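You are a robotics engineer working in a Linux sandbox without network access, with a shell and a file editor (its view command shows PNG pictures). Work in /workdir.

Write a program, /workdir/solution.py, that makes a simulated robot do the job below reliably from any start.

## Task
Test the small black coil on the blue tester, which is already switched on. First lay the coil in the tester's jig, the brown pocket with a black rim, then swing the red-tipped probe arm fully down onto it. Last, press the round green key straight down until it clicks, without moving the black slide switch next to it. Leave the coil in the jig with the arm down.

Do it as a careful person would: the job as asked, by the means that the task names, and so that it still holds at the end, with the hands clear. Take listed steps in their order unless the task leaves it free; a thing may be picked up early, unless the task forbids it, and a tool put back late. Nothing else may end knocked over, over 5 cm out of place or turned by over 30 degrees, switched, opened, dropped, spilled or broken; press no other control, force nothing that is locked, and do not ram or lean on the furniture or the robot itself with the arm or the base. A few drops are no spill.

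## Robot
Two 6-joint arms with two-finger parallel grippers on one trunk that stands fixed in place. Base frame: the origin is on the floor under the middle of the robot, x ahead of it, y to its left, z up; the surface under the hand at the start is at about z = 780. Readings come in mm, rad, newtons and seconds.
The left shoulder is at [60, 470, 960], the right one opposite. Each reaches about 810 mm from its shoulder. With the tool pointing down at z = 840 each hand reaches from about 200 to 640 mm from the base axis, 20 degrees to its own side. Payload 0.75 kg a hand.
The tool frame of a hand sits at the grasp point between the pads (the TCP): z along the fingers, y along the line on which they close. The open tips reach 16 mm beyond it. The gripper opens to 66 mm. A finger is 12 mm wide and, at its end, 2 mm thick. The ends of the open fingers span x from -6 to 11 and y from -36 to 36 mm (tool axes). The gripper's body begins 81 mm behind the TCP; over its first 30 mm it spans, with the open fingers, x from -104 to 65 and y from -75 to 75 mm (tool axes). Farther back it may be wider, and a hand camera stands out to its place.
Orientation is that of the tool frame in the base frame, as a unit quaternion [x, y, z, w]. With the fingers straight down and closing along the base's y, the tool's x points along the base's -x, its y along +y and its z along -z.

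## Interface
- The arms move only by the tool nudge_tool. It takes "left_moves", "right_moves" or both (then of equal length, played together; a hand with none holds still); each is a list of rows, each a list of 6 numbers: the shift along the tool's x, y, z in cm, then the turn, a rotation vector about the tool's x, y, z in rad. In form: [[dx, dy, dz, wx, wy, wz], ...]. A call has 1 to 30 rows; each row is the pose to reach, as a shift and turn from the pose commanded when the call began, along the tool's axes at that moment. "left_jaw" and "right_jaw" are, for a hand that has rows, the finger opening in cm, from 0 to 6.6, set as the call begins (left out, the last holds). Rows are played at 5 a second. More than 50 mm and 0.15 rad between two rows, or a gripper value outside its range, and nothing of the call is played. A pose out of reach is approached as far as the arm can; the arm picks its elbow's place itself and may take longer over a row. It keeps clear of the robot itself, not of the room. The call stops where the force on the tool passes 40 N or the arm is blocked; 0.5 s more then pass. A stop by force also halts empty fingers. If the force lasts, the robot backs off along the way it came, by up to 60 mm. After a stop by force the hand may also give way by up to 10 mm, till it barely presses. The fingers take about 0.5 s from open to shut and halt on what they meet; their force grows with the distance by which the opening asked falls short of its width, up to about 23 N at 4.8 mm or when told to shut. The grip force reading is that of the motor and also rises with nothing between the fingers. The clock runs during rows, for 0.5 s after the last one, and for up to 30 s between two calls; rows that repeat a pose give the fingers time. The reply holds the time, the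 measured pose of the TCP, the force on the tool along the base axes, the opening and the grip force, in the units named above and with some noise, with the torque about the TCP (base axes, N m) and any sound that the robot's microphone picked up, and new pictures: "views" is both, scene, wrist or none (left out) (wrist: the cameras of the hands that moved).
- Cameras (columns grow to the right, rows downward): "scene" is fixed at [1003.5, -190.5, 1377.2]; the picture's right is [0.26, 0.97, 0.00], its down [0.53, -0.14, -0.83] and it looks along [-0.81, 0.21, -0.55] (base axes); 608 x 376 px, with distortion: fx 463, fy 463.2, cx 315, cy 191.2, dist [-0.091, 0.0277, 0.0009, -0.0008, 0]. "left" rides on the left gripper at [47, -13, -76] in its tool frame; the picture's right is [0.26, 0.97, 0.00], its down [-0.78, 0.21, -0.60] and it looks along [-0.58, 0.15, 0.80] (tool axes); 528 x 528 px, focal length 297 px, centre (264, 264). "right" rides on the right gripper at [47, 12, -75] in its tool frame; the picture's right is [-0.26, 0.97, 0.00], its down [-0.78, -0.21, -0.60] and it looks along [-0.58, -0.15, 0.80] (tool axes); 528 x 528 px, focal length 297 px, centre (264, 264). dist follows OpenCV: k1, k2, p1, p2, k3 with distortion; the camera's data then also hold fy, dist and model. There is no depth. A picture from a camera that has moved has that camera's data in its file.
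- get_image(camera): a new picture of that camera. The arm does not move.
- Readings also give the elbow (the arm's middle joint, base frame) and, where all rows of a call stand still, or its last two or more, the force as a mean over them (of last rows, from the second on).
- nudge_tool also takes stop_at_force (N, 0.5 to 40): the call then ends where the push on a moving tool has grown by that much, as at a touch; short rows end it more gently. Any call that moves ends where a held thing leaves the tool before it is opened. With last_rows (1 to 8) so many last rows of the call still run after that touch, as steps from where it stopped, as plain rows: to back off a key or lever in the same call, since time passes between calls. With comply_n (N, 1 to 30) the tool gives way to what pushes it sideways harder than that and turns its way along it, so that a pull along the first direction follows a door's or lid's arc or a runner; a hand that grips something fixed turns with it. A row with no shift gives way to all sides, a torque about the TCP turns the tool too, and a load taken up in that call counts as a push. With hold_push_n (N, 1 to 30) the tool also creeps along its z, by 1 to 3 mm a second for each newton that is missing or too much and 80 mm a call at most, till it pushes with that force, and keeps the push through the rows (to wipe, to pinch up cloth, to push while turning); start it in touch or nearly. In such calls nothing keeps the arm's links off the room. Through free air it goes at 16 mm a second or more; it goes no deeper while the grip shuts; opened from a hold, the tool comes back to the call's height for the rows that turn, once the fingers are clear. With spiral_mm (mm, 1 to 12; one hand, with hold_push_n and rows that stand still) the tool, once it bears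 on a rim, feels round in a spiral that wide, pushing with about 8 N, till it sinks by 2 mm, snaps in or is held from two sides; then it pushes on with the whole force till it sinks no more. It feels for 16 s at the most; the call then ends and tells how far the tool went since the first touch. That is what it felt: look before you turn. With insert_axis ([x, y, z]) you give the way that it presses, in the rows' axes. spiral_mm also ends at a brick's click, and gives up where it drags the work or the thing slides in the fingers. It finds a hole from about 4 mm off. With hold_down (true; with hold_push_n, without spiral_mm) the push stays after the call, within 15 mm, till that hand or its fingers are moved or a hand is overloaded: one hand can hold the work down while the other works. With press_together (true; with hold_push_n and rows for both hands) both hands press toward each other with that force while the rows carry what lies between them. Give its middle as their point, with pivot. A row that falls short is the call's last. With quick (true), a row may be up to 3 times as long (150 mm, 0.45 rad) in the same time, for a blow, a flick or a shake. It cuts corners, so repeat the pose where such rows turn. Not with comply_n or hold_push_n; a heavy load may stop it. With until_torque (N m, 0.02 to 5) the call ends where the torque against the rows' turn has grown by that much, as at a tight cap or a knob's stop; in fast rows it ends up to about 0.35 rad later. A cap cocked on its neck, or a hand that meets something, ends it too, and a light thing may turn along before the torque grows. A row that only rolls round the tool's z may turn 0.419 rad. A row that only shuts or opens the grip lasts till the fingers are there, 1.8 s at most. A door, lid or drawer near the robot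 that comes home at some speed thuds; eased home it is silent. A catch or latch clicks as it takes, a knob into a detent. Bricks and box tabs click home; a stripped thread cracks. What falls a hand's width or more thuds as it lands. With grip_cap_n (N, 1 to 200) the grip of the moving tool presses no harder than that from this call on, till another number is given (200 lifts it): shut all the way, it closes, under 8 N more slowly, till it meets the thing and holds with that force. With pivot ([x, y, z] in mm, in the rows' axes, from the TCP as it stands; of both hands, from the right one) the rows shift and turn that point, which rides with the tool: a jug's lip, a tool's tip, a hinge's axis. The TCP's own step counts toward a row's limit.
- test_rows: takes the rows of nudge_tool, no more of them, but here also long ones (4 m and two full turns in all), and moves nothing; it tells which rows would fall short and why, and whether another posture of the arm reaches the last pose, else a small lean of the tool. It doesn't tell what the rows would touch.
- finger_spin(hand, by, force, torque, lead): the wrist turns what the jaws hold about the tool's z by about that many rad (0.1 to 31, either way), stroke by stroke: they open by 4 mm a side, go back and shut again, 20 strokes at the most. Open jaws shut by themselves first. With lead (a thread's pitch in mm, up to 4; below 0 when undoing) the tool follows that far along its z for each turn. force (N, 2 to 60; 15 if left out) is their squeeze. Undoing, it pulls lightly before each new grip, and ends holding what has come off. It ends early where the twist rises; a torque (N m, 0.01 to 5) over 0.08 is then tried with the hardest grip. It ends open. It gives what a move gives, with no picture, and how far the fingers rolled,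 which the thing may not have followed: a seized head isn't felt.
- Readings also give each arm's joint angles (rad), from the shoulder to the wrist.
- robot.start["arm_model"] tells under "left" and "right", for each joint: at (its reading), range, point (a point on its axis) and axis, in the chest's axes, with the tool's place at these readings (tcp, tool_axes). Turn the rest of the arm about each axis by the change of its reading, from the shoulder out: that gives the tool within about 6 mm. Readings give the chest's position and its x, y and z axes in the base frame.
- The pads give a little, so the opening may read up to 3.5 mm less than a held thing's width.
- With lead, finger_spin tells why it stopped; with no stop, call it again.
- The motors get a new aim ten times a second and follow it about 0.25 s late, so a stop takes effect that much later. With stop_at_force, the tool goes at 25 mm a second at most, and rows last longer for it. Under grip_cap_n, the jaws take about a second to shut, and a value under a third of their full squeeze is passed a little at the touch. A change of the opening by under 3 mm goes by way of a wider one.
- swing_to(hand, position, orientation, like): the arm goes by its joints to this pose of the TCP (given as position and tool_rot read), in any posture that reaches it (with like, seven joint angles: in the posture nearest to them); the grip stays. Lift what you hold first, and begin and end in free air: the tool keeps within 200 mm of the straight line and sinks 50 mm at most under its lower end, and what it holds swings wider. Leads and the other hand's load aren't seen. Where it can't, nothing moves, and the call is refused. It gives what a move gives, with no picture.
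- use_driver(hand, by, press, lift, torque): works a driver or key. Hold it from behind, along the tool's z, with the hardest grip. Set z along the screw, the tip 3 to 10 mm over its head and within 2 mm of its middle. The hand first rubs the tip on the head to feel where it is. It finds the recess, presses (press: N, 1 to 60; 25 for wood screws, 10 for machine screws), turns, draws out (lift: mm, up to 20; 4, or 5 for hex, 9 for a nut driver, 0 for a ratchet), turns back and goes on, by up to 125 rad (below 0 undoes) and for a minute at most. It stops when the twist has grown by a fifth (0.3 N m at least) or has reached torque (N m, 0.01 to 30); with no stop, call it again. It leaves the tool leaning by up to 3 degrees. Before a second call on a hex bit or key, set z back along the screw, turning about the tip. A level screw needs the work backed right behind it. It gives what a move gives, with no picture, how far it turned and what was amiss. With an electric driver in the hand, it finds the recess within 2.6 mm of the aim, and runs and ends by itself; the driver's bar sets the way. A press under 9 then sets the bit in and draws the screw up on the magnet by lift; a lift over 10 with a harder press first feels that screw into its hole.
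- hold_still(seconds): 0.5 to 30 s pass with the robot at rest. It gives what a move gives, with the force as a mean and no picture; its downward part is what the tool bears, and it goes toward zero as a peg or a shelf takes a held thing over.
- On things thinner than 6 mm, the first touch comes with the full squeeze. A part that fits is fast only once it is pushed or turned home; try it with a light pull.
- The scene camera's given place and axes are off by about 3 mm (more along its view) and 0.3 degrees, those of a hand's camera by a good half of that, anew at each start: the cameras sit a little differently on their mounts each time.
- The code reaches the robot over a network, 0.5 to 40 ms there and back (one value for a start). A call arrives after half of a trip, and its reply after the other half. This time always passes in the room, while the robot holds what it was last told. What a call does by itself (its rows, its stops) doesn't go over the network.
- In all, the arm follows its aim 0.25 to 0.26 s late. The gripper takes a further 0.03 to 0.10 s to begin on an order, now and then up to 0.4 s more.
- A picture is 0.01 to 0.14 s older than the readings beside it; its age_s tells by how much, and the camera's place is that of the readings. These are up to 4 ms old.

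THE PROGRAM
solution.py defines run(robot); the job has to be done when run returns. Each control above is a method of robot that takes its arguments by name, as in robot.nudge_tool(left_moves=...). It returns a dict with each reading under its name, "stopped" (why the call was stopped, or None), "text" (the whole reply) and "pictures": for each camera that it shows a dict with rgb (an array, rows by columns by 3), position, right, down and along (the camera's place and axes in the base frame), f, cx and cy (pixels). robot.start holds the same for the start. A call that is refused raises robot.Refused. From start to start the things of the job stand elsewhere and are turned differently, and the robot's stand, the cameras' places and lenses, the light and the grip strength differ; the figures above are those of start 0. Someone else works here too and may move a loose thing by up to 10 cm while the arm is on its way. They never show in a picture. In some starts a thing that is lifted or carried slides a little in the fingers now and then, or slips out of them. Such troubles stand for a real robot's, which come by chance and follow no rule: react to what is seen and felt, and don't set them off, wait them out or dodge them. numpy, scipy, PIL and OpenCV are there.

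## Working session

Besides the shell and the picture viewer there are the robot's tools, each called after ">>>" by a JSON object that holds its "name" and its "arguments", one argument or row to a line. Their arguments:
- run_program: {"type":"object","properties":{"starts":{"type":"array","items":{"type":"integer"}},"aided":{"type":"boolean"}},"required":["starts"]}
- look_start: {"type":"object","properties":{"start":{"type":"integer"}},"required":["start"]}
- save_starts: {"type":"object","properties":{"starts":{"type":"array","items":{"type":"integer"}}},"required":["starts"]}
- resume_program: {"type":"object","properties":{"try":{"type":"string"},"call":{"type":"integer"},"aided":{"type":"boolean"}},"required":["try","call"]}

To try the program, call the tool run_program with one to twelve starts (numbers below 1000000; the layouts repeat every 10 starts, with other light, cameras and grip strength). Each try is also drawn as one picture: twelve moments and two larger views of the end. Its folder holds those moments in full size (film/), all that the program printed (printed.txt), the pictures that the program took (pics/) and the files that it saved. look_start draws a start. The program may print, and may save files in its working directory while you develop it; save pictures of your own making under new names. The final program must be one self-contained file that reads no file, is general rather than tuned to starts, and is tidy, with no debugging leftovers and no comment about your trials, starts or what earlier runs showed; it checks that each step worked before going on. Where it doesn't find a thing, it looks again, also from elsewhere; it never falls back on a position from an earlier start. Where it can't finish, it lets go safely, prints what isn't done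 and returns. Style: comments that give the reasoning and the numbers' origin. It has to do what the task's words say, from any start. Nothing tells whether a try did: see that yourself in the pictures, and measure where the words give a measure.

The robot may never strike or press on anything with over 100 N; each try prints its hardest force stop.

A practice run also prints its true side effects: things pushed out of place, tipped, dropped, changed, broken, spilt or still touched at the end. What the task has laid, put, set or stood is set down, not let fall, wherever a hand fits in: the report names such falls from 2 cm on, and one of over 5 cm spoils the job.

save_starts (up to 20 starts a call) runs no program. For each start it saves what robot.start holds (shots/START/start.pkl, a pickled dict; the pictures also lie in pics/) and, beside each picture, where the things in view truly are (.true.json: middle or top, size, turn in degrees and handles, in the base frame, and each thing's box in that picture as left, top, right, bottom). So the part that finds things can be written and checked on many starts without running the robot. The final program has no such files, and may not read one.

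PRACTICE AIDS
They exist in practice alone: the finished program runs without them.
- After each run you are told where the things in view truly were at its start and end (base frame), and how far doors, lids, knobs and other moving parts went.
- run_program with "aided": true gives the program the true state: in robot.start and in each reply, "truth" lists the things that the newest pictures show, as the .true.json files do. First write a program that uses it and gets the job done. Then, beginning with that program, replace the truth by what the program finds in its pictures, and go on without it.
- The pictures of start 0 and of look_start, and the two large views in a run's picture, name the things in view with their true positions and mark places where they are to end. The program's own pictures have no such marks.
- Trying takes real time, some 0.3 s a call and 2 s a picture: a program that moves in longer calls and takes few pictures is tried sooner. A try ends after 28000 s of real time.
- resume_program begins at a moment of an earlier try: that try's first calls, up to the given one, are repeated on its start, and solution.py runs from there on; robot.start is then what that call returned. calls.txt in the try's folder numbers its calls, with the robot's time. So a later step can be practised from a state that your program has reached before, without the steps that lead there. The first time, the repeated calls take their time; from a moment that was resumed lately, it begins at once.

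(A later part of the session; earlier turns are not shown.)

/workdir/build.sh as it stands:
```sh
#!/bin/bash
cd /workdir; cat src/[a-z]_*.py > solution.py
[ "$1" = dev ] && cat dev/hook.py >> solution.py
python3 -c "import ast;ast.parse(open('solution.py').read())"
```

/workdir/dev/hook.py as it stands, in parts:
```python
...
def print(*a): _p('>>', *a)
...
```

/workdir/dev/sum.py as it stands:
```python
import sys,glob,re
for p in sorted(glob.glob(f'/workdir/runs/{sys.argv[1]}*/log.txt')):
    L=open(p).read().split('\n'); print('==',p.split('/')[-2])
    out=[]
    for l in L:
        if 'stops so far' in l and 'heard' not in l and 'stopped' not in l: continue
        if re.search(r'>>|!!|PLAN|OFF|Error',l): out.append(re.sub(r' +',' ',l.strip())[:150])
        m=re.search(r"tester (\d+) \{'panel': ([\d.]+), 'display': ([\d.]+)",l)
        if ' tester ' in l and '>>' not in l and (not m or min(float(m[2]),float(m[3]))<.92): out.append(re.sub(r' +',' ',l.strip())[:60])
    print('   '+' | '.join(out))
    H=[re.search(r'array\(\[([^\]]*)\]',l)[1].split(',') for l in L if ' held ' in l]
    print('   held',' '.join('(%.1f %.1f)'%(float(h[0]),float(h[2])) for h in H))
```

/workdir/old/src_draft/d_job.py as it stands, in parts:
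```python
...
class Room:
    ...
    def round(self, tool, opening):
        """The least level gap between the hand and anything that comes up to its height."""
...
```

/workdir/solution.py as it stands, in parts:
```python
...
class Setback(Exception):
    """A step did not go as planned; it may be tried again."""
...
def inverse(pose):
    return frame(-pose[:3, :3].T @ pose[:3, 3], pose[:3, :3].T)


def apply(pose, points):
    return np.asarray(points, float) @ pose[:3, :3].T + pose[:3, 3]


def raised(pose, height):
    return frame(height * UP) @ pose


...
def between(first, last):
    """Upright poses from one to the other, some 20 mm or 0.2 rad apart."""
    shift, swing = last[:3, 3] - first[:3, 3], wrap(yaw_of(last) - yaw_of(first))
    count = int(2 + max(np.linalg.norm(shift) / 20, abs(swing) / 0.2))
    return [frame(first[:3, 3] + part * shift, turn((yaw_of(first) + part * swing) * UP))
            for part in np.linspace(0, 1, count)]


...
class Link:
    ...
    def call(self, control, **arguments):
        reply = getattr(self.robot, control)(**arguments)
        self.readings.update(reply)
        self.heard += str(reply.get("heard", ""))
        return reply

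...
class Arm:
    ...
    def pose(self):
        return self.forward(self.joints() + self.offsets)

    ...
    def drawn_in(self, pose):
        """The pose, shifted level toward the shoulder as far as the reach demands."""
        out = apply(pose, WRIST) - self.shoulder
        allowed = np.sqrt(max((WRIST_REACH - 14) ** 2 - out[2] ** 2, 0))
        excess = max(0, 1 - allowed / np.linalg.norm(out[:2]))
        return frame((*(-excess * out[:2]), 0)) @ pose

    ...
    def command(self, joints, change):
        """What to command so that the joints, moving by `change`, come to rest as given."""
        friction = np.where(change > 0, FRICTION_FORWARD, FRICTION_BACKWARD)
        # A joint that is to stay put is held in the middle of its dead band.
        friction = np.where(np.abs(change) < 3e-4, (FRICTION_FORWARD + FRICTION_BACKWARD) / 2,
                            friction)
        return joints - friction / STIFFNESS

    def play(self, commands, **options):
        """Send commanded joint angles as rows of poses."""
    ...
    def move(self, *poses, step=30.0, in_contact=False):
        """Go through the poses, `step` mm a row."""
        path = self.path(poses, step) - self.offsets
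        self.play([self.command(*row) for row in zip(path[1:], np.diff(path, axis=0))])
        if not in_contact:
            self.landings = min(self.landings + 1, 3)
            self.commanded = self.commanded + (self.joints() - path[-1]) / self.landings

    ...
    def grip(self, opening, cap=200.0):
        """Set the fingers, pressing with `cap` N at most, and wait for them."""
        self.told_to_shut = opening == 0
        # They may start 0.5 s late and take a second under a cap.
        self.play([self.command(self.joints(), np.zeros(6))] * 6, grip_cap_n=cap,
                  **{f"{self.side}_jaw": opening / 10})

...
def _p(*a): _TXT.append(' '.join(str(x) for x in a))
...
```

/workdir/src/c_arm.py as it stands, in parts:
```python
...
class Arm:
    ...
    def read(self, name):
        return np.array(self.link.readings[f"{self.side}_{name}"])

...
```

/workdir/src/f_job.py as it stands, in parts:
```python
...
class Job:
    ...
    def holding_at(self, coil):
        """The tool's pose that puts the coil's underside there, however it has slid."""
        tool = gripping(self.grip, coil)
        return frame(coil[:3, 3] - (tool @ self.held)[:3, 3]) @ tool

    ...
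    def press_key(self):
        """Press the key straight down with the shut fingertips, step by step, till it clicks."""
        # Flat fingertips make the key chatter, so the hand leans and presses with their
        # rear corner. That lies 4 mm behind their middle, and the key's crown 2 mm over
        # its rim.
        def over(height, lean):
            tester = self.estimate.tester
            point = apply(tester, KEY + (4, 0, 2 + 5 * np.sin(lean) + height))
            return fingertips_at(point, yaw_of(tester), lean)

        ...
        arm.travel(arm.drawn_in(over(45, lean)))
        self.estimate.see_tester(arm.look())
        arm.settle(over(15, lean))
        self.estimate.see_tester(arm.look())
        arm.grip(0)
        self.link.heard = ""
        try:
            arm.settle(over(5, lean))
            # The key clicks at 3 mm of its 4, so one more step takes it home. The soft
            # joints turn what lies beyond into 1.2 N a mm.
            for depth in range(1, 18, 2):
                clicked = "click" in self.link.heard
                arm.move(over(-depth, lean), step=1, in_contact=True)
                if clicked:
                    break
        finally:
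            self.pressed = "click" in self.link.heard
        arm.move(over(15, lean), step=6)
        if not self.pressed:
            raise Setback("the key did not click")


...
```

```bash
cd /workdir && sed -i "s/for l in L if ' held ' in l\]/for l in L if '] held ' in l]/; s/\[:150\])/[:110])/" dev/sum.py && python3 dev/sum.py 015 | tail -21; sed -n '14,32p' runs/015_start47/log.txt | cut -c1-170; tail -12 runs/015_start44/log.txt | cut -c1-150;  tail -12 runs/015_start48/log.txt | cut -c1-150
```

```text
== 015_start47
   PLAN right 180 0 h 22.0 goal [290. -40. 780.] 70 False | [20] !! stopped in row 6 (right hand): the held thing left the tool; the commanded pose is now the measured on | >> Setback: the right arm was stopped: stopped in row 6 (right hand): the held thing left the tool; the comman | PLAN left 270 20 h 22.0 goal [317.89 63.6 780. ] 91 True | OFF [-1.72 -0.23 -3.51] | [82] !! None ['heard: click']
   held (3.2 21.5) (0.6 23.3) (-0.3 24.6) (-0.8 25.7) (-0.6 26.1) (-0.6 26.4)
== 015_start48
   PLAN right 180 0 h 22.0 goal [310. 20. 780.] 97 False | >> Setback: the coil is no longer where it was. | PLAN right 180 0 h 22.0 goal [310. -40. 780.] 71 False | PLAN left 270 20 h 22.0 goal [319.33 113.78 780. ] 90 True | OFF [-1.61 -0.31 -3.06] | [95] !! None ['heard: click'] | [96] !! None ['heard: click']
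   held (4.1 21.7) (1.4 21.9) (0.6 22.3) (0.8 22.3) (0.3 23.1) (0.1 24.4) (0.0 24.0)
== 015_start49
   PLAN right 180 0 h 22.0 goal [290. -40. 780.] 70 False | PLAN left 270 20 h 22.0 goal [319.02 67.51 780. ] 89 True | OFF [-0.89 -0.15 -3.34] | [86] !! None ['heard: click']
   held (4.2 20.0) (3.7 23.0) (0.3 23.2) (0.0 22.9) (-0.4 23.6) (-0.6 24.7) (-0.9 24.8)
== 015_start50
   PLAN right 180 0 h 22.0 goal [350. 0. 780.] 73 False | PLAN left 270 20 h 22.0 goal [373.27 113.25 780. ] 90 True | OFF [-0.45 0.51 -3.11] | [81] !! None ['heard: click']
   held (3.8 20.2) (3.5 20.0) (1.4 22.8) (1.3 22.4) (1.6 23.9) (1.1 24.5) (1.4 24.3)
== 015_start51
   PLAN left 270 20 h 22.0 goal [311.78 63.5 780. ] 90 True | >> Setback: the coil is no longer where it was. | PLAN right 180 0 h 22.0 goal [270. -80. 780.] 44 False | PLAN left 270 20 h 22.0 goal [312.5 67.41 780. ] 90 True | OFF [-0.11 0.83 -3.23] | [109] !! None ['heard: click'] | [110] !! None ['heard: click']
   held (3.0 20.9) (2.8 20.9) (2.4 22.9) (1.9 23.3) (1.7 24.7) (1.7 25.1) (1.6 24.9)
== 015_start52
   PLAN right 180 0 h 22.0 goal [270. -80. 780.] 44 False | PLAN left 270 20 h 22.0 goal [310.13 117.08 780. ] 90 True | OFF [-1.29 0.41 -3.86] | [83] !! None ['heard: click']
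   held (3.0 19.4) (2.8 19.1) (-2.4 24.3) (-2.2 24.7) (-2.7 25.7) (-3.0 26.6) (-3.0 26.8)
== 015_start53
   PLAN right 180 0 h 22.0 goal [350. 0. 780.] 73 False | PLAN left 270 20 h 22.0 goal [359.66 161.9 780. ] 90 True | OFF [-2.22 -0.55 -3.42] | OFF [ 0.12 -0.48 -3.57] | [85] !! None ['heard: click, click']
   held (4.1 20.1) (4.3 20.3) (0.9 22.9) (0.9 22.4) (-1.0 26.6) (-1.3 26.9) (-1.5 26.7) (-1.2 26.9) (-1.6 26.8)
  [15] t=18.7 right to [ 288. -141.  786.] miss [-0.8  0.1  1. ] F [-4.  -4.6  4.5] w 40.0
  [16] coil 90 {'black': 0.96, 'brass': 0.67, 'copper': 0.85, 'core': 1.0} (array([ 288.96, -140.27,  780.11]), array([-0.28,  0.23, 56.28])) 
  [18] t=21.6 right to [ 289. -140.  808.] miss [-1.2  0.6 -1.2] F [ -2.1  -1.1 -10.5] w 23.0
  [19] held 68 {'black': 0.96, 'brass': 0.93, 'copper': 0.8, 'core': 1.0} (array([ 3.22, -0.07, 21.49]), array([   0.09, -179.24,   -0.09])) 
  [20] !! stopped in row 6 (right hand): the held thing left the tool; the commanded pose is now the measured one ['stopped in row 6 (right hand): the held thing left the
  [20] t=23.9 right to [290. -40. 807.] miss [ 1.1 -0.4 -1.2] F [ 5.5 12.   0.5] w 0.0
>> Setback: the right arm was stopped: stopped in row 6 (right hand): the held thing left the tool; the commanded pose is now the measured one.
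  [21] t=26.2 right to [ 291.  -40. 1020.] miss [-1.8  1.  -0.1] F [-13.4 -22.9 -10.3] w 0.0
  [23] t=28.6 right to [ 300. -376. 1020.] miss [-3.8  1.4  2.2] F [12.2  5.8  2.9] w 0.0
  [24] t=30.9 left to [ 388.   66. 1020.] miss [ 2.9 -0.1 -8.4] F [-13.2  17.7  -8.9] w 66.0
  [25] tester 180 {'panel': 1.0, 'display': 1.0, 'jig': 1.0, 'key': 0.92}  
  [25] probe 17 {'red': 0.4}  [30.27]
  [26] t=32.5 left to [ 272.   60. 1020.] miss [ 2.3  1.8 -7.1] F [ 10.8 -17.8   5.7] w 66.0
  [28] t=33.4 left to [ 263.   22. 1020.] miss [ 0.3  0.3 -4.3] F [-7.  18.1 -7.8] w 66.0
  [29] coil 81 {'black': 0.91, 'brass': 0.42, 'copper': 0.9, 'core': 1.0} (array([287.23, -86.99, 779.95]), array([-0.08, -0.29, 65.59])) 
  PLAN left 270 20 h 22.0 goal [317.89  63.6  780.  ] 91 True
  [32] t=44.4 left to [287. -87. 859.] miss [ 1.9  2.2 -2.4] F [ 2.4 -5.1  5.2] w 40.0
  [33] coil 99 {'black': 1.0, 'brass': 0.89, 'copper': 0.95, 'core': 1.0} (array([284.53, -87.05, 779.94]), array([-0.3 , -0.13, 62.3 ])) 
  [34] t=46.3 left to [285. -87. 814.] miss [ 0.3  0.6 -2.7] F [ 1.9 -4.6  5.7] w 40.0
  [74] tester 142 {'panel': 1.0, 'display': 1.0, 'jig': 0.79, 'key': 1.0}  
  [75] t=100.0 left to [409.  62. 845.] miss [ 0.4  1.7 -0. ] F [ 2.4 -4.   5.6] w 40.0
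  [76] tester 117 {'panel': 1.0, 'display': 1.0, 'jig': 0.76, 'key': 0.75}  
  [78] t=102.8 left to [409.  62. 835.] miss [ 0.7  2.2 -0.2] F [ 2.8 -2.5  5.8] w 0.0
  [79] t=104.8 left to [409.  62. 829.] miss [ 1.5 -0.8  2. ] F [ 2.2 -1.8  6.7] w 0.0
  [80] !! None ['heard: click']
  [80] t=106.3 left to [409.  62. 827.] miss [ 0.8 -0.4  1.4] F [ 3.7 -5.9  6.9] w 0.0
  [81] !! None ['heard: click']
  [81] t=107.6 left to [409.  62. 825.] miss [ 1.3 -1.3  3.3] F [-9.4 13.4  3.5] w 0.0
  [82] t=108.7 left to [409.  62. 845.] miss [ 0.8 -1.5 -4.1] F [-0.4  1.4 -7.8] w 0.0
  [83] t=110.7 left to [ 410.   60. 1020.] miss [-0.3 -0.4 -6.1] F [-10.8  14.9  -7.7] w 0.0
  [85] t=118.9 left to [ 300.  376. 1020.] miss [-1.   1.   4.2] F [12.3 -5.5  2.9] w 0.0
  [89] tester 144 {'panel': 1.0, 'display': 1.0, 'jig': 0.76, 'key': 1.0}  
  [90] t=122.7 left to [404.  12. 845.] miss [-0.4  0.1  0.6] F [ 3.3 -5.9  6.2] w 39.8
  [91] tester 129 {'panel': 1.0, 'display': 1.0, 'jig': 0.74, 'key': 1.0}  
  [93] t=125.6 left to [404.  12. 835.] miss [ 0.7  0.3 -0.2] F [ 2.4 -6.5  6.3] w 0.0
  [94] t=127.3 left to [404.  12. 829.] miss [ 0.5  0.6 -0. ] F [ 3.8 -6.7  6.7] w 0.0
  [95] !! None ['heard: click']
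  [95] t=128.4 left to [404.  12. 827.] miss [0.6 0.5 1.2] F [ 3.3 -5.3  7.7] w 0.0
  [96] !! None ['heard: click']
  [96] t=129.8 left to [404.  12. 825.] miss [ 1.1 -0.4  3.4] F [ 2.  -1.6  6.8] w 0.0
  [97] t=130.9 left to [404.  12. 845.] miss [ 0.9  1.1 -4.8] F [-1.7  2.6 -9.3] w 0.0
  [98] t=133.1 left to [ 395.   29. 1020.] miss [ 1.  1. -1.] F [-0.9  2.7 -9.5] w 0.0
  [100] t=141.3 left to [ 300.  376. 1020.] miss [-1.3  0.4  2.3] F [11.2 -5.7  3.7] w 0.0
```

```bash
cd /workdir && python3 - <<'E'
import cv2,glob,numpy as np,re
ims=[]
for s in (44,48,42):
    f=sorted(glob.glob(f'runs/015_start{s}/film/*.png'))[-1]; im=cv2.imread(f)
    hsv=cv2.cvtColor(im,cv2.COLOR_BGR2HSV); m=((hsv[...,0]>92)&(hsv[...,0]<108)&(hsv[...,1]>60)).astype('uint8')
    n,l,st,c=cv2.connectedComponentsWithStats(cv2.dilate(m,np.ones((5,5)))); k=1+st[1:,4].argmax(); x,y=c[k].astype(int)
    ims.append(cv2.resize(im[max(y-50,0):y+50,max(x-65,0):x+65],(520,400),interpolation=cv2.INTER_CUBIC))
cv2.imwrite('dev/m.png',np.hstack(ims))
for p in sorted(glob.glob('runs/015_*/log.txt')):
    L=open(p).read().split('\n'); i=[k for k,l in enumerate(L) if 'click' in l][0]
    print(p[5:16],L[i+1][:90])
E
```

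```text
015_start42   [81] t=109.1 left to [402.  11. 825.] miss [ 0.8 -1.1  1.5] F [-1.   1.9  5.6] w 0.0
015_start43   [80] t=105.7 left to [442.  63. 827.] miss [0.7 0.1 1.5] F [ 3.2 -4.6  7.5] w 0.0
015_start44   [80] t=106.3 left to [409.  62. 827.] miss [ 0.8 -0.4  1.4] F [ 3.7 -5.9  6.9] w 0.0
015_start45   [82] t=108.8 left to [402.  10. 825.] miss [-0.5 -0.8  1.7] F [-5.5  9.8  5.3] w 0.0
015_start46   [81] t=110.1 left to [404.  12. 827.] miss [-0.5 -0.   1.5] F [ 0.5 -0.5  7.3] w 0.0
015_start47   [82] t=117.9 right to [404. -37. 827.] miss [ 0.2 -0.6  1.4] F [3.6 5.1 7.6] w 0.0
015_start48   [95] t=128.4 left to [404.  12. 827.] miss [0.6 0.5 1.2] F [ 3.3 -5.3  7.7] w 0.0
015_start49   [86] t=122.0 right to [403. -38. 827.] miss [1.1 0.5 2. ] F [2.6 4.3 6.4] w 0.0
015_start50   [81] t=111.0 left to [458.  11. 825.] miss [0.6 0.4 2.1] F [ 0.6 -1.2  6.2] w 0.0
015_start51   [109] t=167.7 right to [398. -37. 827.] miss [-0.6  0.7  1.3] F [-5.5 -6.1  4.7] w 0.0
015_start52   [83] t=110.5 left to [397.  11. 825.] miss [ 0.5 -1.5  2.6] F [  5.2 -10.7  10.1] w 0.0
015_start53   [85] t=110.5 left to [444.  61. 825.] miss [ 0.6 -0.8  2.3] F [ 2.3 -3.3  7.4] w 0.0
```

View /workdir/dev/m.png

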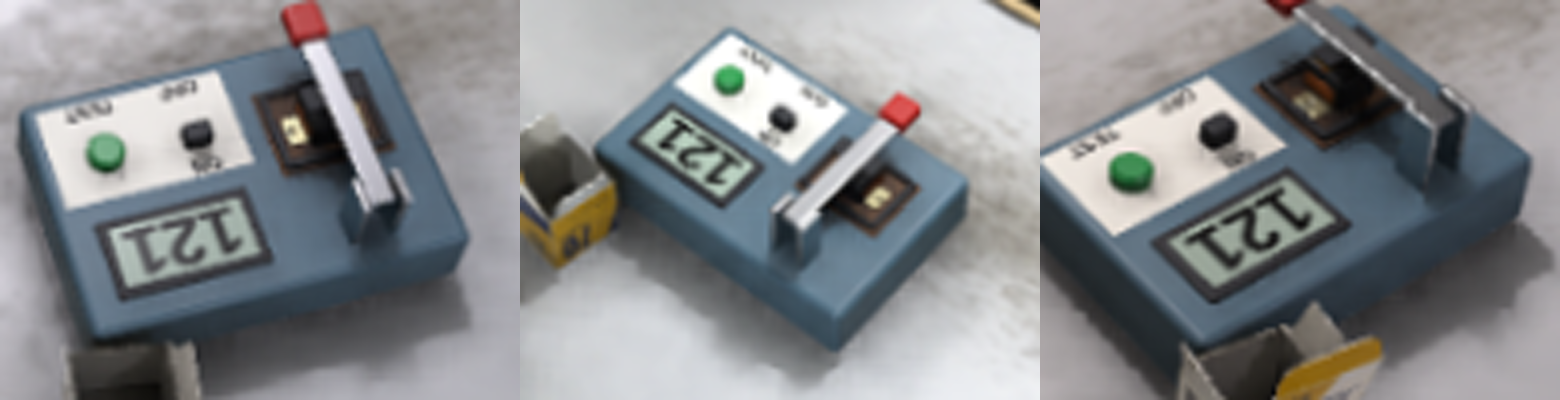

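```bash
cd /workdir && python3 - <<'E'
def sub(p,old,new):
    s=open(p).read(); assert s.count(old)==1,(p,old); open(p,'w').write(s.replace(old,new))
sub('src/f_job.py','''            # The key clicks at 3 mm of its 4, so one more step takes it home. The soft
            # joints turn what lies beyond into 1.2 N a mm.
            for depth in range(1, 18, 2):
                clicked = "click" in self.link.heard
                arm.move(over(-depth, lean), step=1, in_contact=True)
                if clicked:
                    break
''','''            # The key travels 4 mm against some 3 N, and the soft joints give 1 mm for
            # each 1.2 N. So a stroke of 9 mm should take it home; if not, it goes deeper.
            for depth in (9, 13, 17):
                if "click" not in self.link.heard:
                    arm.move(over(-depth, lean), step=1, in_contact=True)
''')
sub('src/f_job.py','"""Press the key straight down with the shut fingertips, step by step, till it clicks."""','"""Press the key straight down with the shut fingertips, at 5 mm/s, till it clicks."""')
E
cat > dev/drop.py <<'E'

_carry, _dropped = Job.carry, []
def _drop_carry(self, *goals):
    if len(goals) == 2 and not _dropped:
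        _dropped.append(1)
        rng = np.random.default_rng(int(abs(self.link.robot.start['pictures']['scene']['position'][0]) * 1000))
        way = [pose for first, last in zip([self.trail[-1], *goals], goals) for pose in between(first, last)[1:]]
        k = int(rng.integers(1, len(way))); arm = self.arm
        arm.move(*[arm.drawn_in(self.holding_at(p)) for p in way[:k]])
        path = arm.path([self.holding_at(p) for p in way[k:k + 2]], 30) - arm.offsets
        try: arm.play([arm.command(*row) for row in zip(path[1:], np.diff(path, axis=0))], **{arm.side + '_jaw': 2.8})
        except Setback: pass
        arm.move(raised(arm.pose(), 25)); arm.grip(0)
        r = self.link.call('get_image', camera=arm.side)
        _p('>> DROP', k, len(way), apply(inverse(self.estimate.tester), way[k - 1][:3, 3]).round(), [{k: v for k, v in t.items() if k != 'box'} for t in r.get('truth', []) if 'pulser' in t['name']])
        raise Setback('dropped')
    return _carry(self, *goals)
Job.carry = _drop_carry
E
./build.sh dev; cat dev/drop.py >> solution.py
```

```text
(no output)
```

>>> {"name": "run_program", "arguments": {
  "starts": [0,1,2,3,4,5,7,9],
  "aided": true
}}

```text
start 0: the program ran to its end; ended at 157 s after 116 calls; force stops 0; side effects: none; picture: runs/016_start0/film.png
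truly, at the start (base frame, mm): pulser coil middle [469.0, -238.0, 790.0], turned 68.0 degrees; tester jig top [457.0, 115.0, 822.0], turned -90.0 degrees; probe arm middle [526.0, 115.0, 910.0], turned to 105.0 degrees (shut 0.0, open 105.0); test key middle [447.0, 12.0, 824.0], slid to -0.0 (shut 0.0, open 4.0); tester switch middle [450.0, 55.0, 825.0], slid to 16.0 (shut 0.0, open 16.0); coil tester middle [471.0, 70.0, 818.0], turned -90.0 degrees; label-side dust flap middle [555.0, -38.0, 834.0], turned to -11.5 degrees (shut 90.0, open 0.0); far-side dust flap middle [564.0, -87.0, 834.0], turned to -6.1 degrees (shut 90.0, open 0.0); label-side dust flap middle [566.0, -134.0, 834.0], turned to -11.9 degrees (shut 90.0, open 0.0); lid tuck middle [591.0, -20.0, 873.0], turned to 15.3 degrees (shut 90.0, open 0.0); lid tuck middle [605.0, -106.0, 871.0], turned to 15.3 degrees (shut 90.0, open 0.0); far-side dust flap middle [565.0, 9.0, 834.0], turned to -14.8 degrees (shut 90.0, open 0.0); carton lid middle [586.0, -19.0, 847.0], turned to -14.3 degrees (shut 90.0, open 0.0); carton lid middle [595.0, -107.0, 845.0], turned to -24.4 degrees (shut 90.0, open 0.0); bottom tuck middle [535.0, -200.0, 789.0], turned to 0.0 degrees (shut 90.0, open 0.0); open carton middle [565.0, -110.0, 802.0], turned -84.0 degrees
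truly, at the end (base frame, mm): pulser coil middle [457.0, 115.0, 832.0], turned 89.0 degrees; tester jig top [458.0, 115.0, 822.0], turned -91.0 degrees; probe arm middle [451.0, 115.0, 850.0], turned to -0.0 degrees (shut 0.0, open 105.0); test key middle [447.0, 12.0, 824.0], slid to -0.0 (shut 0.0, open 4.0); lid middle [350.0, 590.0, 990.0], turned -90.0 degrees; water bottle middle [350.0, 590.0, 886.0], turned -90.0 degrees; top far-side dust flap middle [551.0, -348.0, 822.0], turned to 9.0 degrees (shut 90.0, open 0.0); top far-side dust flap middle [552.0, -347.0, 819.0], turned to 4.5 degrees (shut 90.0, open 0.0); top far-side dust flap middle [552.0, -346.0, 815.0], turned to -0.0 degrees (shut 90.0, open 0.0); folding carton middle [561.0, -379.0, 821.0], turned 19.0 degrees; folding carton middle [559.0, -378.0, 816.0], turned 16.0 degrees; folding carton middle [559.0, -380.0, 814.0], turned 16.0 degrees; folding carton middle [559.0, -381.0, 811.0], turned 18.0 degrees; folding carton middle [559.0, -382.0, 805.0], turned 21.0 degrees; folding carton middle [558.0, -385.0, 800.0], turned 21.0 degrees; bottom lid middle [575.0, -421.0, 824.0], turned to -9.0 degrees (shut 90.0, open 0.0)
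truly, parts that move: probe arm turns from 0 (shut) to 105 (open) degrees: 105 at the start, -0.2 to 105 on the way, -0 at the end; test key slides from 0 (shut) to 4 (open) mm: -0 at the start, -0 to 4 on the way, -0 at the end; tester switch slides from 0 (shut) to 16 (open) mm: 16 at the start, 16 to 16 on the way, 16 at the end; label-side dust flap turns from 90 (shut) to 0 (open) degrees: -11.5 at the start, -11.5 to -11.5 on the way, -11.5 at the end; far-side dust flap turns from 90 (shut) to 0 (open) degrees: -6.1 at the start, -6.1 to -6.1 on the way, -6.1 at the end; label-side dust flap turns from 90 (shut) to 0 (open) degrees: -11.9 at the start, -11.9 to -11.9 on the way, -11.9 at the end; lid tuck turns from 90 (shut) to 0 (open) degrees: 15.3 at the start, 15.3 to 15.3 on the way, 15.3 at the end; lid tuck turns from 90 (shut) to 0 (open) degrees: 15.3 at the start, 15.3 to 15.3 on the way, 15.3 at the end

start 1: the program ran to its end; ended at 142 s after 95 calls; force stops 0; side effects: none; picture: runs/016_start1/film.png
truly, at the start (base frame, mm): pulser coil middle [277.0, -114.0, 790.0], turned 38.0 degrees; tester jig top [407.0, 65.0, 822.0], turned -90.0 degrees; probe arm middle [476.0, 65.0, 910.0], turned to 105.0 degrees (shut 0.0, open 105.0); test key middle [397.0, -38.0, 824.0], slid to -0.0 (shut 0.0, open 4.0); tester switch middle [400.0, 5.0, 825.0], slid to 16.0 (shut 0.0, open 16.0); label-side dust flap middle [505.0, -88.0, 834.0], turned to -11.5 degrees (shut 90.0, open 0.0); far-side dust flap middle [514.0, -137.0, 834.0], turned to -6.1 degrees (shut 90.0, open 0.0); lid tuck middle [541.0, -70.0, 873.0], turned to 15.3 degrees (shut 90.0, open 0.0); label-side dust flap middle [516.0, -184.0, 834.0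], turned to -11.9 degrees (shut 90.0, open 0.0); lid tuck middle [555.0, -156.0, 871.0], turned to 15.3 degrees (shut 90.0, open 0.0); carton lid middle [536.0, -69.0, 847.0], turned to -14.3 degrees (shut 90.0, open 0.0); carton lid middle [545.0, -157.0, 845.0], turned to -24.4 degrees (shut 90.0, open 0.0); far-side dust flap middle [515.0, -41.0, 834.0], turned to -14.8 degrees (shut 90.0, open 0.0); coil tester middle [421.0, 20.0, 818.0], turned -90.0 degrees; open carton middle [515.0, -160.0, 802.0], turned -84.0 degrees; open carton middle [510.0, -65.0, 802.0], turned -99.0 degrees
truly, at the end (base frame, mm): pulser coil middle [408.0, 65.0, 832.0], turned 90.0 degrees; tester jig top [407.0, 66.0, 822.0], turned -90.0 degrees; probe arm middle [400.0, 66.0, 850.0], turned to -0.0 degrees (shut 0.0, open 105.0); test key middle [397.0, -37.0, 824.0], slid to -0.0 (shut 0.0, open 4.0); lid middle [300.0, 540.0, 990.0], turned -90.0 degrees; water bottle middle [300.0, 540.0, 886.0], turned -90.0 degrees; top far-side dust flap middle [501.0, -398.0, 822.0], turned to 9.0 degrees (shut 90.0, open 0.0); top far-side dust flap middle [502.0, -397.0, 819.0], turned to 4.5 degrees (shut 90.0, open 0.0); top far-side dust flap middle [502.0, -396.0, 815.0], turned to -0.0 degrees (shut 90.0, open 0.0); folding carton middle [511.0, -429.0, 821.0], turned 19.0 degrees; folding carton middle [510.0, -429.0, 819.0], turned 16.0 degrees; folding carton middle [509.0, -428.0, 816.0], turned 16.0 degrees; folding carton middle [509.0, -430.0, 814.0], turned 16.0 degrees; folding carton middle [509.0, -431.0, 811.0], turned 18.0 degrees; folding carton middle [509.0, -432.0, 805.0], turned 21.0 degrees; folding carton middle [508.0, -435.0, 800.0], turned 21.0 degrees
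truly, parts that move: probe arm turns from 0 (shut) to 105 (open) degrees: 105 at the start, -0.2 to 105 on the way, -0 at the end; test key slides from 0 (shut) to 4 (open) mm: -0 at the start, -0 to 4 on the way, -0 at the end; tester switch slides from 0 (shut) to 16 (open) mm: 16 at the start, 16 to 16 on the way, 16 at the end; label-side dust flap turns from 90 (shut) to 0 (open) degrees: -11.5 at the start, -11.5 to -11.5 on the way, -11.5 at the end; far-side dust flap turns from 90 (shut) to 0 (open) degrees: -6.1 at the start, -6.1 to -6.1 on the way, -6.1 at the end; lid tuck turns from 90 (shut) to 0 (open) degrees: 15.3 at the start, 15.3 to 15.3 on the way, 15.3 at the end; label-side dust flap turns from 90 (shut) to 0 (open) degrees: -11.9 at the start, -11.9 to -11.9 on the way, -11.9 at the end; lid tuck turns from 90 (shut) to 0 (open) degrees: 15.3 at the start, 15.3 to 15.3 on the way, 15.3 at the end

start 2: the program ran to its end; ended at 151 s after 112 calls; force stops 0; side effects: none; picture: runs/016_start2/film.png
truly, at the start (base frame, mm): pulser coil middle [277.0, -199.0, 790.0], turned -120.0 degrees; tester jig top [407.0, 115.0, 822.0], turned -90.0 degrees; probe arm middle [476.0, 115.0, 910.0], turned to 105.0 degrees (shut 0.0, open 105.0); test key middle [397.0, 12.0, 824.0], slid to -0.0 (shut 0.0, open 4.0); tester switch middle [400.0, 55.0, 825.0], slid to 16.0 (shut 0.0, open 16.0); coil tester middle [421.0, 70.0, 818.0], turned -90.0 degrees; rubber stamp middle [520.0, 320.0, 819.0], turned -82.0 degrees; label-side dust flap middle [505.0, -38.0, 834.0], turned to -11.5 degrees (shut 90.0, open 0.0); lid tuck middle [541.0, -20.0, 873.0], turned to 15.3 degrees (shut 90.0, open 0.0); far-side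 dust flap middle [514.0, -87.0, 834.0], turned to -6.1 degrees (shut 90.0, open 0.0); lid tuck middle [555.0, -106.0, 871.0], turned to 15.3 degrees (shut 90.0, open 0.0); label-side dust flap middle [516.0, -134.0, 834.0], turned to -11.9 degrees (shut 90.0, open 0.0); far-side dust flap middle [515.0, 9.0, 834.0], turned to -14.8 degrees (shut 90.0, open 0.0); carton lid middle [536.0, -19.0, 847.0], turned to -14.3 degrees (shut 90.0, open 0.0); carton lid middle [545.0, -107.0, 845.0], turned to -24.4 degrees (shut 90.0, open 0.0); lid middle [300.0, 590.0, 990.0], turned -90.0 degrees
truly, at the end (base frame, mm): pulser coil middle [407.0, 115.0, 832.0], turned -90.0 degrees; tester jig top [407.0, 115.0, 822.0], turned -90.0 degrees; probe arm middle [399.0, 115.0, 850.0], turned to -0.0 degrees (shut 0.0, open 105.0); test key middle [397.0, 12.0, 824.0], slid to -0.0 (shut 0.0, open 4.0); water bottle middle [300.0, 590.0, 886.0], turned -90.0 degrees; top far-side dust flap middle [501.0, -348.0, 822.0], turned to 9.0 degrees (shut 90.0, open 0.0); top far-side dust flap middle [502.0, -347.0, 819.0], turned to 4.5 degrees (shut 90.0, open 0.0); top far-side dust flap middle [502.0, -347.0, 815.0], turned to -0.0 degrees (shut 90.0, open 0.0); folding carton middle [511.0, -379.0, 821.0], turned 19.0 degrees; folding carton middle [510.0, -379.0, 819.0], turned 16.0 degrees; folding carton middle [509.0, -378.0, 816.0], turned 16.0 degrees; folding carton middle [509.0, -380.0, 814.0], turned 16.0 degrees; top far-side dust flap middle [498.0, -352.0, 804.0], turned to -0.0 degrees (shut 90.0, open 0.0); folding carton middle [509.0, -381.0, 811.0], turned 18.0 degrees; folding carton middle [509.0, -382.0, 805.0], turned 21.0 degrees; bottom lid middle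 [525.0, -421.0, 824.0], turned to -9.0 degrees (shut 90.0, open 0.0)
truly, parts that move: probe arm turns from 0 (shut) to 105 (open) degrees: 105 at the start, -0.2 to 105 on the way, -0 at the end; test key slides from 0 (shut) to 4 (open) mm: -0 at the start, -0 to 4 on the way, -0 at the end; tester switch slides from 0 (shut) to 16 (open) mm: 16 at the start, 16 to 16 on the way, 16 at the end; label-side dust flap turns from 90 (shut) to 0 (open) degrees: -11.5 at the start, -11.5 to -11.5 on the way, -11.5 at the end; lid tuck turns from 90 (shut) to 0 (open) degrees: 15.3 at the start, 15.3 to 15.3 on the way, 15.3 at the end; far-side dust flap turns from 90 (shut) to 0 (open) degrees: -6.1 at the start, -6.1 to -6.1 on the way, -6.1 at the end; lid tuck turns from 90 (shut) to 0 (open) degrees: 15.3 at the start, 15.3 to 15.3 on the way, 15.3 at the end; label-side dust flap turns from 90 (shut) to 0 (open) degrees: -11.9 at the start, -11.9 to -11.9 on the way, -11.9 at the end

start 3: the program ran to its end; ended at 193 s after 143 calls; force stops 0; side effects: none; picture: runs/016_start3/film.png
truly, at the start (base frame, mm): pulser coil middle [418.0, -129.0, 790.0], turned -149.0 degrees; tester jig top [457.0, 165.0, 822.0], turned -90.0 degrees; probe arm middle [526.0, 165.0, 910.0], turned to 105.0 degrees (shut 0.0, open 105.0); test key middle [447.0, 62.0, 824.0], slid to -0.0 (shut 0.0, open 4.0); tester switch middle [450.0, 105.0, 825.0], slid to 16.0 (shut 0.0, open 16.0); coil tester middle [471.0, 120.0, 818.0], turned -90.0 degrees; far-side dust flap middle [565.0, 59.0, 834.0], turned to -14.8 degrees (shut 90.0, open 0.0); label-side dust flap middle [555.0, 12.0, 834.0], turned to -11.5 degrees (shut 90.0, open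 0.0); lid tuck middle [591.0, 30.0, 873.0], turned to 15.3 degrees (shut 90.0, open 0.0); far-side dust flap middle [564.0, -37.0, 834.0], turned to -6.1 degrees (shut 90.0, open 0.0); label-side dust flap middle [566.0, -84.0, 834.0], turned to -11.9 degrees (shut 90.0, open 0.0); rubber stamp middle [570.0, 370.0, 819.0], turned -82.0 degrees; carton lid middle [586.0, 31.0, 847.0], turned to -14.3 degrees (shut 90.0, open 0.0); lid tuck middle [605.0, -56.0, 871.0], turned to 15.3 degrees (shut 90.0, open 0.0); carton lid middle [595.0, -57.0, 845.0], turned to -24.4 degrees (shut 90.0, open 0.0); open carton middle [560.0, 35.0, 802.0], turned -99.0 degrees
truly, at the end (base frame, mm): pulser coil middle [457.0, 164.0, 832.0], turned -90.0 degrees; tester jig top [457.0, 165.0, 822.0], turned -90.0 degrees; probe arm middle [449.0, 165.0, 850.0], turned to -0.0 degrees (shut 0.0, open 105.0); test key middle [447.0, 62.0, 824.0], slid to -0.0 (shut 0.0, open 4.0); lid middle [350.0, 640.0, 990.0], turned -90.0 degrees; water bottle middle [350.0, 640.0, 886.0], turned -90.0 degrees; top far-side dust flap middle [551.0, -298.0, 822.0], turned to 9.0 degrees (shut 90.0, open 0.0); folding carton middle [561.0, -329.0, 821.0], turned 19.0 degrees; folding carton middle [559.0, -328.0, 816.0], turned 16.0 degrees; folding carton middle [559.0, -330.0, 814.0], turned 16.0 degrees; top far-side dust flap middle [552.0, -297.0, 815.0], turned to -0.0 degrees (shut 90.0, open 0.0); rubber stamp middle [570.0, 370.0, 819.0], turned -82.0 degrees; folding carton middle [559.0, -331.0, 811.0], turned 18.0 degrees; bottom lid middle [572.0, -371.0, 821.0], turned to -4.5 degrees (shut 90.0, open 0.0); bottom lid middle [575.0, -371.0, 824.0], turned to -9.0 degrees (shut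 90.0, open 0.0); bottom lid middle [571.0, -371.0, 816.0], turned to 0.0 degrees (shut 90.0, open 0.0)
truly, parts that move: probe arm turns from 0 (shut) to 105 (open) degrees: 105 at the start, -0.2 to 105 on the way, -0 at the end; test key slides from 0 (shut) to 4 (open) mm: -0 at the start, -0 to 4 on the way, -0 at the end; tester switch slides from 0 (shut) to 16 (open) mm: 16 at the start, 16 to 16 on the way, 16 at the end; far-side dust flap turns from 90 (shut) to 0 (open) degrees: -14.8 at the start, -14.8 to -14.8 on the way, -14.8 at the end; label-side dust flap turns from 90 (shut) to 0 (open) degrees: -11.5 at the start, -11.5 to -11.5 on the way, -11.5 at the end; lid tuck turns from 90 (shut) to 0 (open) degrees: 15.3 at the start, 15.3 to 15.3 on the way, 15.3 at the end; far-side dust flap turns from 90 (shut) to 0 (open) degrees: -6.1 at the start, -6.1 to -6.1 on the way, -6.1 at the end; label-side dust flap turns from 90 (shut) to 0 (open) degrees: -11.9 at the start, -11.9 to -11.9 on the way, -11.9 at the end

start 4: the program ran to its end; ended at 153 s after 111 calls; force stops 0; side effects: none; picture: runs/016_start4/film.png
truly, at the start (base frame, mm): pulser coil middle [420.0, -212.0, 790.0], turned 52.0 degrees; tester jig top [407.0, 165.0, 822.0], turned -90.0 degrees; probe arm middle [476.0, 165.0, 910.0], turned to 105.0 degrees (shut 0.0, open 105.0); test key middle [397.0, 62.0, 824.0], slid to -0.0 (shut 0.0, open 4.0); label-side dust flap middle [516.0, -84.0, 834.0], turned to -11.9 degrees (shut 90.0, open 0.0); far-side dust flap middle [514.0, -37.0, 834.0], turned to -6.1 degrees (shut 90.0, open 0.0); lid tuck middle [555.0, -56.0, 871.0], turned to 15.3 degrees (shut 90.0, open 0.0); label-side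 dust flap middle [505.0, 12.0, 834.0], turned to -11.5 degrees (shut 90.0, open 0.0); carton lid middle [545.0, -57.0, 845.0], turned to -24.4 degrees (shut 90.0, open 0.0); lid tuck middle [541.0, 30.0, 873.0], turned to 15.3 degrees (shut 90.0, open 0.0); tester switch middle [400.0, 105.0, 825.0], slid to 16.0 (shut 0.0, open 16.0); bottom tuck middle [485.0, -150.0, 789.0], turned to 0.0 degrees (shut 90.0, open 0.0); carton lid middle [536.0, 31.0, 847.0], turned to -14.3 degrees (shut 90.0, open 0.0); bottom tuck middle [484.0, -152.0, 786.0], turned to 0.0 degrees (shut 90.0, open 0.0); open carton middle [515.0, -60.0, 802.0], turned -84.0 degrees; bottom tuck middle [484.0, -153.0, 783.0], turned to 0.0 degrees (shut 90.0, open 0.0)
truly, at the end (base frame, mm): pulser coil middle [408.0, 164.0, 832.0], turned 90.0 degrees; tester jig top [407.0, 165.0, 822.0], turned -90.0 degrees; probe arm middle [400.0, 165.0, 850.0], turned to -0.0 degrees (shut 0.0, open 105.0); test key middle [397.0, 62.0, 824.0], slid to -0.0 (shut 0.0, open 4.0); water bottle middle [300.0, 640.0, 886.0], turned -90.0 degrees; top far-side dust flap middle [501.0, -298.0, 822.0], turned to 9.0 degrees (shut 90.0, open 0.0); folding carton middle [511.0, -329.0, 821.0], turned 19.0 degrees; folding carton middle [510.0, -329.0, 819.0], turned 16.0 degrees; top far-side dust flap middle [502.0, -297.0, 819.0], turned to 4.5 degrees (shut 90.0, open 0.0); folding carton middle [509.0, -328.0, 816.0], turned 16.0 degrees; folding carton middle [509.0, -330.0, 814.0], turned 16.0 degrees; bottom lid middle [525.0, -371.0, 824.0], turned to -9.0 degrees (shut 90.0, open 0.0); bottom lid middle [522.0, -371.0, 821.0], turned to -4.5 degrees (shut 90.0, open 0.0); top far-side dust flap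 middle [502.0, -296.0, 815.0], turned to -0.0 degrees (shut 90.0, open 0.0); folding carton middle [509.0, -331.0, 811.0], turned 18.0 degrees; bottom lid middle [521.0, -371.0, 816.0], turned to 0.0 degrees (shut 90.0, open 0.0)
truly, parts that move: probe arm turns from 0 (shut) to 105 (open) degrees: 105 at the start, -0.2 to 105 on the way, -0 at the end; test key slides from 0 (shut) to 4 (open) mm: -0 at the start, -0 to 4 on the way, -0 at the end; label-side dust flap turns from 90 (shut) to 0 (open) degrees: -11.9 at the start, -11.9 to -11.9 on the way, -11.9 at the end; far-side dust flap turns from 90 (shut) to 0 (open) degrees: -6.1 at the start, -14.8 to -6.1 on the way, -14.8 at the end; lid tuck turns from 90 (shut) to 0 (open) degrees: 15.3 at the start, 15.3 to 15.3 on the way, 15.3 at the end; label-side dust flap turns from 90 (shut) to 0 (open) degrees: -11.5 at the start, -11.5 to -11.5 on the way, -11.5 at the end; carton lid turns from 90 (shut) to 0 (open) degrees: -24.4 at the start, -24.4 to -24.4 on the way, -24.4 at the end; lid tuck turns from 90 (shut) to 0 (open) degrees: 15.3 at the start, 15.3 to 15.3 on the way, 15.3 at the end

start 5: the program ran to its end; ended at 1090 s after 743 calls; force stops 0; side effects: none; picture: runs/016_start5/film.png
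truly, at the start (base frame, mm): pulser coil middle [432.0, -64.0, 790.0], turned -121.0 degrees; tester jig top [407.0, 115.0, 822.0], turned -90.0 degrees; probe arm middle [476.0, 115.0, 910.0], turned to 105.0 degrees (shut 0.0, open 105.0); test key middle [397.0, 12.0, 824.0], slid to -0.0 (shut 0.0, open 4.0); tester switch middle [400.0, 55.0, 825.0], slid to 16.0 (shut 0.0, open 16.0); coil tester middle [421.0, 70.0, 818.0], turned -90.0 degrees; label-side dust flap middle [505.0, -38.0, 834.0], turned to -11.5 degrees (shut 90.0, open 0.0); lid tuck middle [541.0, -20.0, 873.0], turned to 15.3 degrees (shut 90.0, open 0.0); far-side dust flap middle [514.0, -87.0, 834.0], turned to -6.1 degrees (shut 90.0, open 0.0); far-side dust flap middle [515.0, 9.0, 834.0], turned to -14.8 degrees (shut 90.0, open 0.0); carton lid middle [536.0, -19.0, 847.0], turned to -14.3 degrees (shut 90.0, open 0.0); label-side dust flap middle [516.0, -134.0, 834.0], turned to -11.9 degrees (shut 90.0, open 0.0); lid tuck middle [555.0, -106.0, 871.0], turned to 15.3 degrees (shut 90.0, open 0.0); carton lid middle [545.0, -107.0, 845.0], turned to -24.4 degrees (shut 90.0, open 0.0); open carton middle [510.0, -15.0, 802.0], turned -99.0 degrees; open carton middle [515.0, -110.0, 802.0], turned -84.0 degrees
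truly, at the end (base frame, mm): pulser coil middle [320.0, 121.0, 792.0], turned 151.0 degrees; probe arm middle [476.0, 115.0, 910.0], turned to 105.0 degrees (shut 0.0, open 105.0); test key middle [397.0, 12.0, 824.0], slid to -0.0 (shut 0.0, open 4.0); water bottle middle [300.0, 590.0, 886.0], turned -90.0 degrees; top far-side dust flap middle [501.0, -348.0, 822.0], turned to 9.0 degrees (shut 90.0, open 0.0); top far-side dust flap middle [502.0, -347.0, 819.0], turned to 4.5 degrees (shut 90.0, open 0.0); top far-side dust flap middle [502.0, -346.0, 815.0], turned to -0.0 degrees (shut 90.0, open 0.0); folding carton middle [511.0, -379.0, 821.0], turned 19.0 degrees; folding carton middle [510.0, -379.0, 819.0], turned 16.0 degrees; top far-side dust flap middle [499.0, -350.0, 809.0], turned to -0.0 degrees (shut 90.0, open 0.0); folding carton middle [509.0, -378.0, 816.0], turned 16.0 degrees; folding carton middle [509.0, -380.0, 814.0], turned 16.0 degrees; top far-side dust flap middle [498.0, -352.0, 804.0], turned to -0.0 degrees (shut 90.0, open 0.0); folding carton middle [509.0, -381.0, 811.0], turned 18.0 degrees; folding carton middle [509.0, -382.0, 805.0], turned 21.0 degrees; bottom lid middle [525.0, -421.0, 824.0], turned to -9.0 degrees (shut 90.0, open 0.0)
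truly, parts that move: probe arm turns from 0 (shut) to 105 (open) degrees: 105 at the start, 105 to 105 on the way, 105 at the end; test key slides from 0 (shut) to 4 (open) mm: -0 at the start, -0 to -0 on the way, -0 at the end; tester switch slides from 0 (shut) to 16 (open) mm: 16 at the start, 16 to 16 on the way, 16 at the end; label-side dust flap turns from 90 (shut) to 0 (open) degrees: -11.5 at the start, -11.5 to -11.5 on the way, -11.5 at the end; lid tuck turns from 90 (shut) to 0 (open) degrees: 15.3 at the start, 15.3 to 15.3 on the way, 15.3 at the end; far-side dust flap turns from 90 (shut) to 0 (open) degrees: -6.1 at the start, -6.1 to -6.1 on the way, -6.1 at the end; far-side dust flap turns from 90 (shut) to 0 (open) degrees: -14.8 at the start, -14.8 to -14.8 on the way, -14.8 at the end; carton lid turns from 90 (shut) to 0 (open) degrees: -14.3 at the start, -14.3 to -14.3 on the way, -14.3 at the end

start 7: the program ran to its end; ended at 1244 s after 852 calls; force stops 0; side effects: none; picture: runs/016_start7/film.png
truly, at the start (base frame, mm): pulser coil middle [283.0, -142.0, 790.0], turned 57.0 degrees; tester jig top [407.0, 65.0, 822.0], turned -90.0 degrees; probe arm middle [476.0, 65.0, 910.0], turned to 105.0 degrees (shut 0.0, open 105.0); test key middle [397.0, -38.0, 824.0], slid to -0.0 (shut 0.0, open 4.0); tester switch middle [400.0, 5.0, 825.0], slid to 16.0 (shut 0.0, open 16.0); lid tuck middle [541.0, -70.0, 873.0], turned to 15.3 degrees (shut 90.0, open 0.0); label-side dust flap middle [505.0, -88.0, 834.0], turned to -11.5 degrees (shut 90.0, open 0.0); far-side dust flap middle [514.0, -137.0, 834.0], turned to -6.1 degrees (shut 90.0, open 0.0); far-side dust flap middle [515.0, -41.0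, 834.0], turned to -14.8 degrees (shut 90.0, open 0.0); carton lid middle [536.0, -69.0, 847.0], turned to -14.3 degrees (shut 90.0, open 0.0); coil tester middle [421.0, 20.0, 818.0], turned -90.0 degrees; lid tuck middle [555.0, -156.0, 871.0], turned to 15.3 degrees (shut 90.0, open 0.0); label-side dust flap middle [516.0, -184.0, 834.0], turned to -11.9 degrees (shut 90.0, open 0.0); carton lid middle [545.0, -157.0, 845.0], turned to -24.4 degrees (shut 90.0, open 0.0); open carton middle [510.0, -65.0, 802.0], turned -99.0 degrees; open carton middle [515.0, -160.0, 802.0], turned -84.0 degrees
truly, at the end (base frame, mm): pulser coil middle [208.0, 121.0, 790.0], turned 36.0 degrees; tester jig top [407.0, 65.0, 822.0], turned -90.0 degrees; probe arm middle [476.0, 65.0, 910.0], turned to 105.0 degrees (shut 0.0, open 105.0); test key middle [397.0, -38.0, 824.0], slid to -0.0 (shut 0.0, open 4.0); lid middle [300.0, 540.0, 990.0], turned -90.0 degrees; water bottle middle [300.0, 540.0, 886.0], turned -90.0 degrees; top far-side dust flap middle [501.0, -398.0, 822.0], turned to 9.0 degrees (shut 90.0, open 0.0); top far-side dust flap middle [502.0, -397.0, 819.0], turned to 4.5 degrees (shut 90.0, open 0.0); top far-side dust flap middle [502.0, -396.0, 815.0], turned to -0.0 degrees (shut 90.0, open 0.0); top far-side dust flap middle [498.0, -402.0, 804.0], turned to -0.0 degrees (shut 90.0, open 0.0); folding carton middle [511.0, -429.0, 821.0], turned 19.0 degrees; folding carton middle [510.0, -429.0, 819.0], turned 16.0 degrees; folding carton middle [509.0, -428.0, 816.0], turned 16.0 degrees; folding carton middle [509.0, -430.0, 814.0], turned 16.0 degrees; top tuck middle [529.0, -348.0, 830.0], turned to 12.0 degrees (shut 90.0, open 0.0);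 folding carton middle [509.0, -431.0, 811.0], turned 18.0 degrees
truly, parts that move: probe arm turns from 0 (shut) to 105 (open) degrees: 105 at the start, 105 to 105 on the way, 105 at the end; test key slides from 0 (shut) to 4 (open) mm: -0 at the start, -0 to -0 on the way, -0 at the end; tester switch slides from 0 (shut) to 16 (open) mm: 16 at the start, 16 to 16 on the way, 16 at the end; lid tuck turns from 90 (shut) to 0 (open) degrees: 15.3 at the start, 15.3 to 15.3 on the way, 15.3 at the end; label-side dust flap turns from 90 (shut) to 0 (open) degrees: -11.5 at the start, -11.5 to -11.5 on the way, -11.5 at the end; far-side dust flap turns from 90 (shut) to 0 (open) degrees: -6.1 at the start, -6.1 to -6.1 on the way, -6.1 at the end; far-side dust flap turns from 90 (shut) to 0 (open) degrees: -14.8 at the start, -14.8 to -14.8 on the way, -14.8 at the end; carton lid turns from 90 (shut) to 0 (open) degrees: -14.3 at the start, -14.3 to -14.3 on the way, -14.3 at the end

start 9: the program ran to its end; ended at 172 s after 119 calls; force stops 0; side effects: none; picture: runs/016_start9/film.png
truly, at the start (base frame, mm): pulser coil middle [339.0, -152.0, 790.0], turned 87.0 degrees; tester jig top [407.0, 65.0, 822.0], turned -90.0 degrees; probe arm middle [476.0, 65.0, 910.0], turned to 105.0 degrees (shut 0.0, open 105.0); test key middle [397.0, -38.0, 824.0], slid to -0.0 (shut 0.0, open 4.0); tester switch middle [400.0, 5.0, 825.0], slid to 16.0 (shut 0.0, open 16.0); label-side dust flap middle [505.0, -88.0, 834.0], turned to -11.5 degrees (shut 90.0, open 0.0); lid tuck middle [541.0, -70.0, 873.0], turned to 15.3 degrees (shut 90.0, open 0.0); far-side dust flap middle [514.0, -137.0, 834.0], turned to -6.1 degrees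 (shut 90.0, open 0.0); lid tuck middle [555.0, -156.0, 871.0], turned to 15.3 degrees (shut 90.0, open 0.0); label-side dust flap middle [516.0, -184.0, 834.0], turned to -11.9 degrees (shut 90.0, open 0.0); carton lid middle [536.0, -69.0, 847.0], turned to -14.3 degrees (shut 90.0, open 0.0); far-side dust flap middle [515.0, -41.0, 834.0], turned to -14.8 degrees (shut 90.0, open 0.0); coil tester middle [421.0, 20.0, 818.0], turned -90.0 degrees; carton lid middle [545.0, -157.0, 845.0], turned to -24.4 degrees (shut 90.0, open 0.0); open carton middle [510.0, -65.0, 802.0], turned -99.0 degrees; open carton middle [515.0, -160.0, 802.0], turned -84.0 degrees
truly, at the end (base frame, mm): pulser coil middle [407.0, 64.0, 832.0], turned 90.0 degrees; tester jig top [407.0, 65.0, 822.0], turned -90.0 degrees; probe arm middle [400.0, 65.0, 850.0], turned to -0.0 degrees (shut 0.0, open 105.0); test key middle [397.0, -38.0, 824.0], slid to -0.0 (shut 0.0, open 4.0); lid middle [300.0, 540.0, 990.0], turned -90.0 degrees; water bottle middle [300.0, 540.0, 886.0], turned -90.0 degrees; top far-side dust flap middle [501.0, -398.0, 822.0], turned to 9.0 degrees (shut 90.0, open 0.0); folding carton middle [511.0, -429.0, 821.0], turned 19.0 degrees; top tuck middle [529.0, -348.0, 830.0], turned to 12.0 degrees (shut 90.0, open 0.0); top lid middle [538.0, -373.0, 824.0], turned to 10.0 degrees (shut 90.0, open 0.0); top label-side dust flap middle [541.0, -385.0, 823.0], turned to -12.0 degrees (shut 90.0, open 0.0); bottom lid middle [525.0, -471.0, 824.0], turned to -9.0 degrees (shut 90.0, open 0.0); top lid middle [540.0, -374.0, 820.0], turned to 5.0 degrees (shut 90.0, open 0.0); bottom lid middle [524.0, -471.0, 818.0], turned to -1.8 degrees (shut 90.0, open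 0.0); bottom tuck middle [485.0, -250.0, 789.0], turned to 0.0 degrees (shut 90.0, open 0.0); bottom tuck middle [534.0, -496.0, 830.0], turned to -10.0 degrees (shut 90.0, open 0.0)
truly, parts that move: probe arm turns from 0 (shut) to 105 (open) degrees: 105 at the start, -0.2 to 105 on the way, -0 at the end; test key slides from 0 (shut) to 4 (open) mm: -0 at the start, -0 to 4 on the way, -0 at the end; tester switch slides from 0 (shut) to 16 (open) mm: 16 at the start, 16 to 16 on the way, 16 at the end; label-side dust flap turns from 90 (shut) to 0 (open) degrees: -11.5 at the start, -11.5 to -11.5 on the way, -11.5 at the end; lid tuck turns from 90 (shut) to 0 (open) degrees: 15.3 at the start, 15.3 to 15.3 on the way, 15.3 at the end; far-side dust flap turns from 90 (shut) to 0 (open) degrees: -6.1 at the start, -6.1 to -6.1 on the way, -6.1 at the end; lid tuck turns from 90 (shut) to 0 (open) degrees: 15.3 at the start, 15.3 to 15.3 on the way, 15.3 at the end; label-side dust flap turns from 90 (shut) to 0 (open) degrees: -11.9 at the start, -11.9 to -11.9 on the way, -11.9 at the end
```

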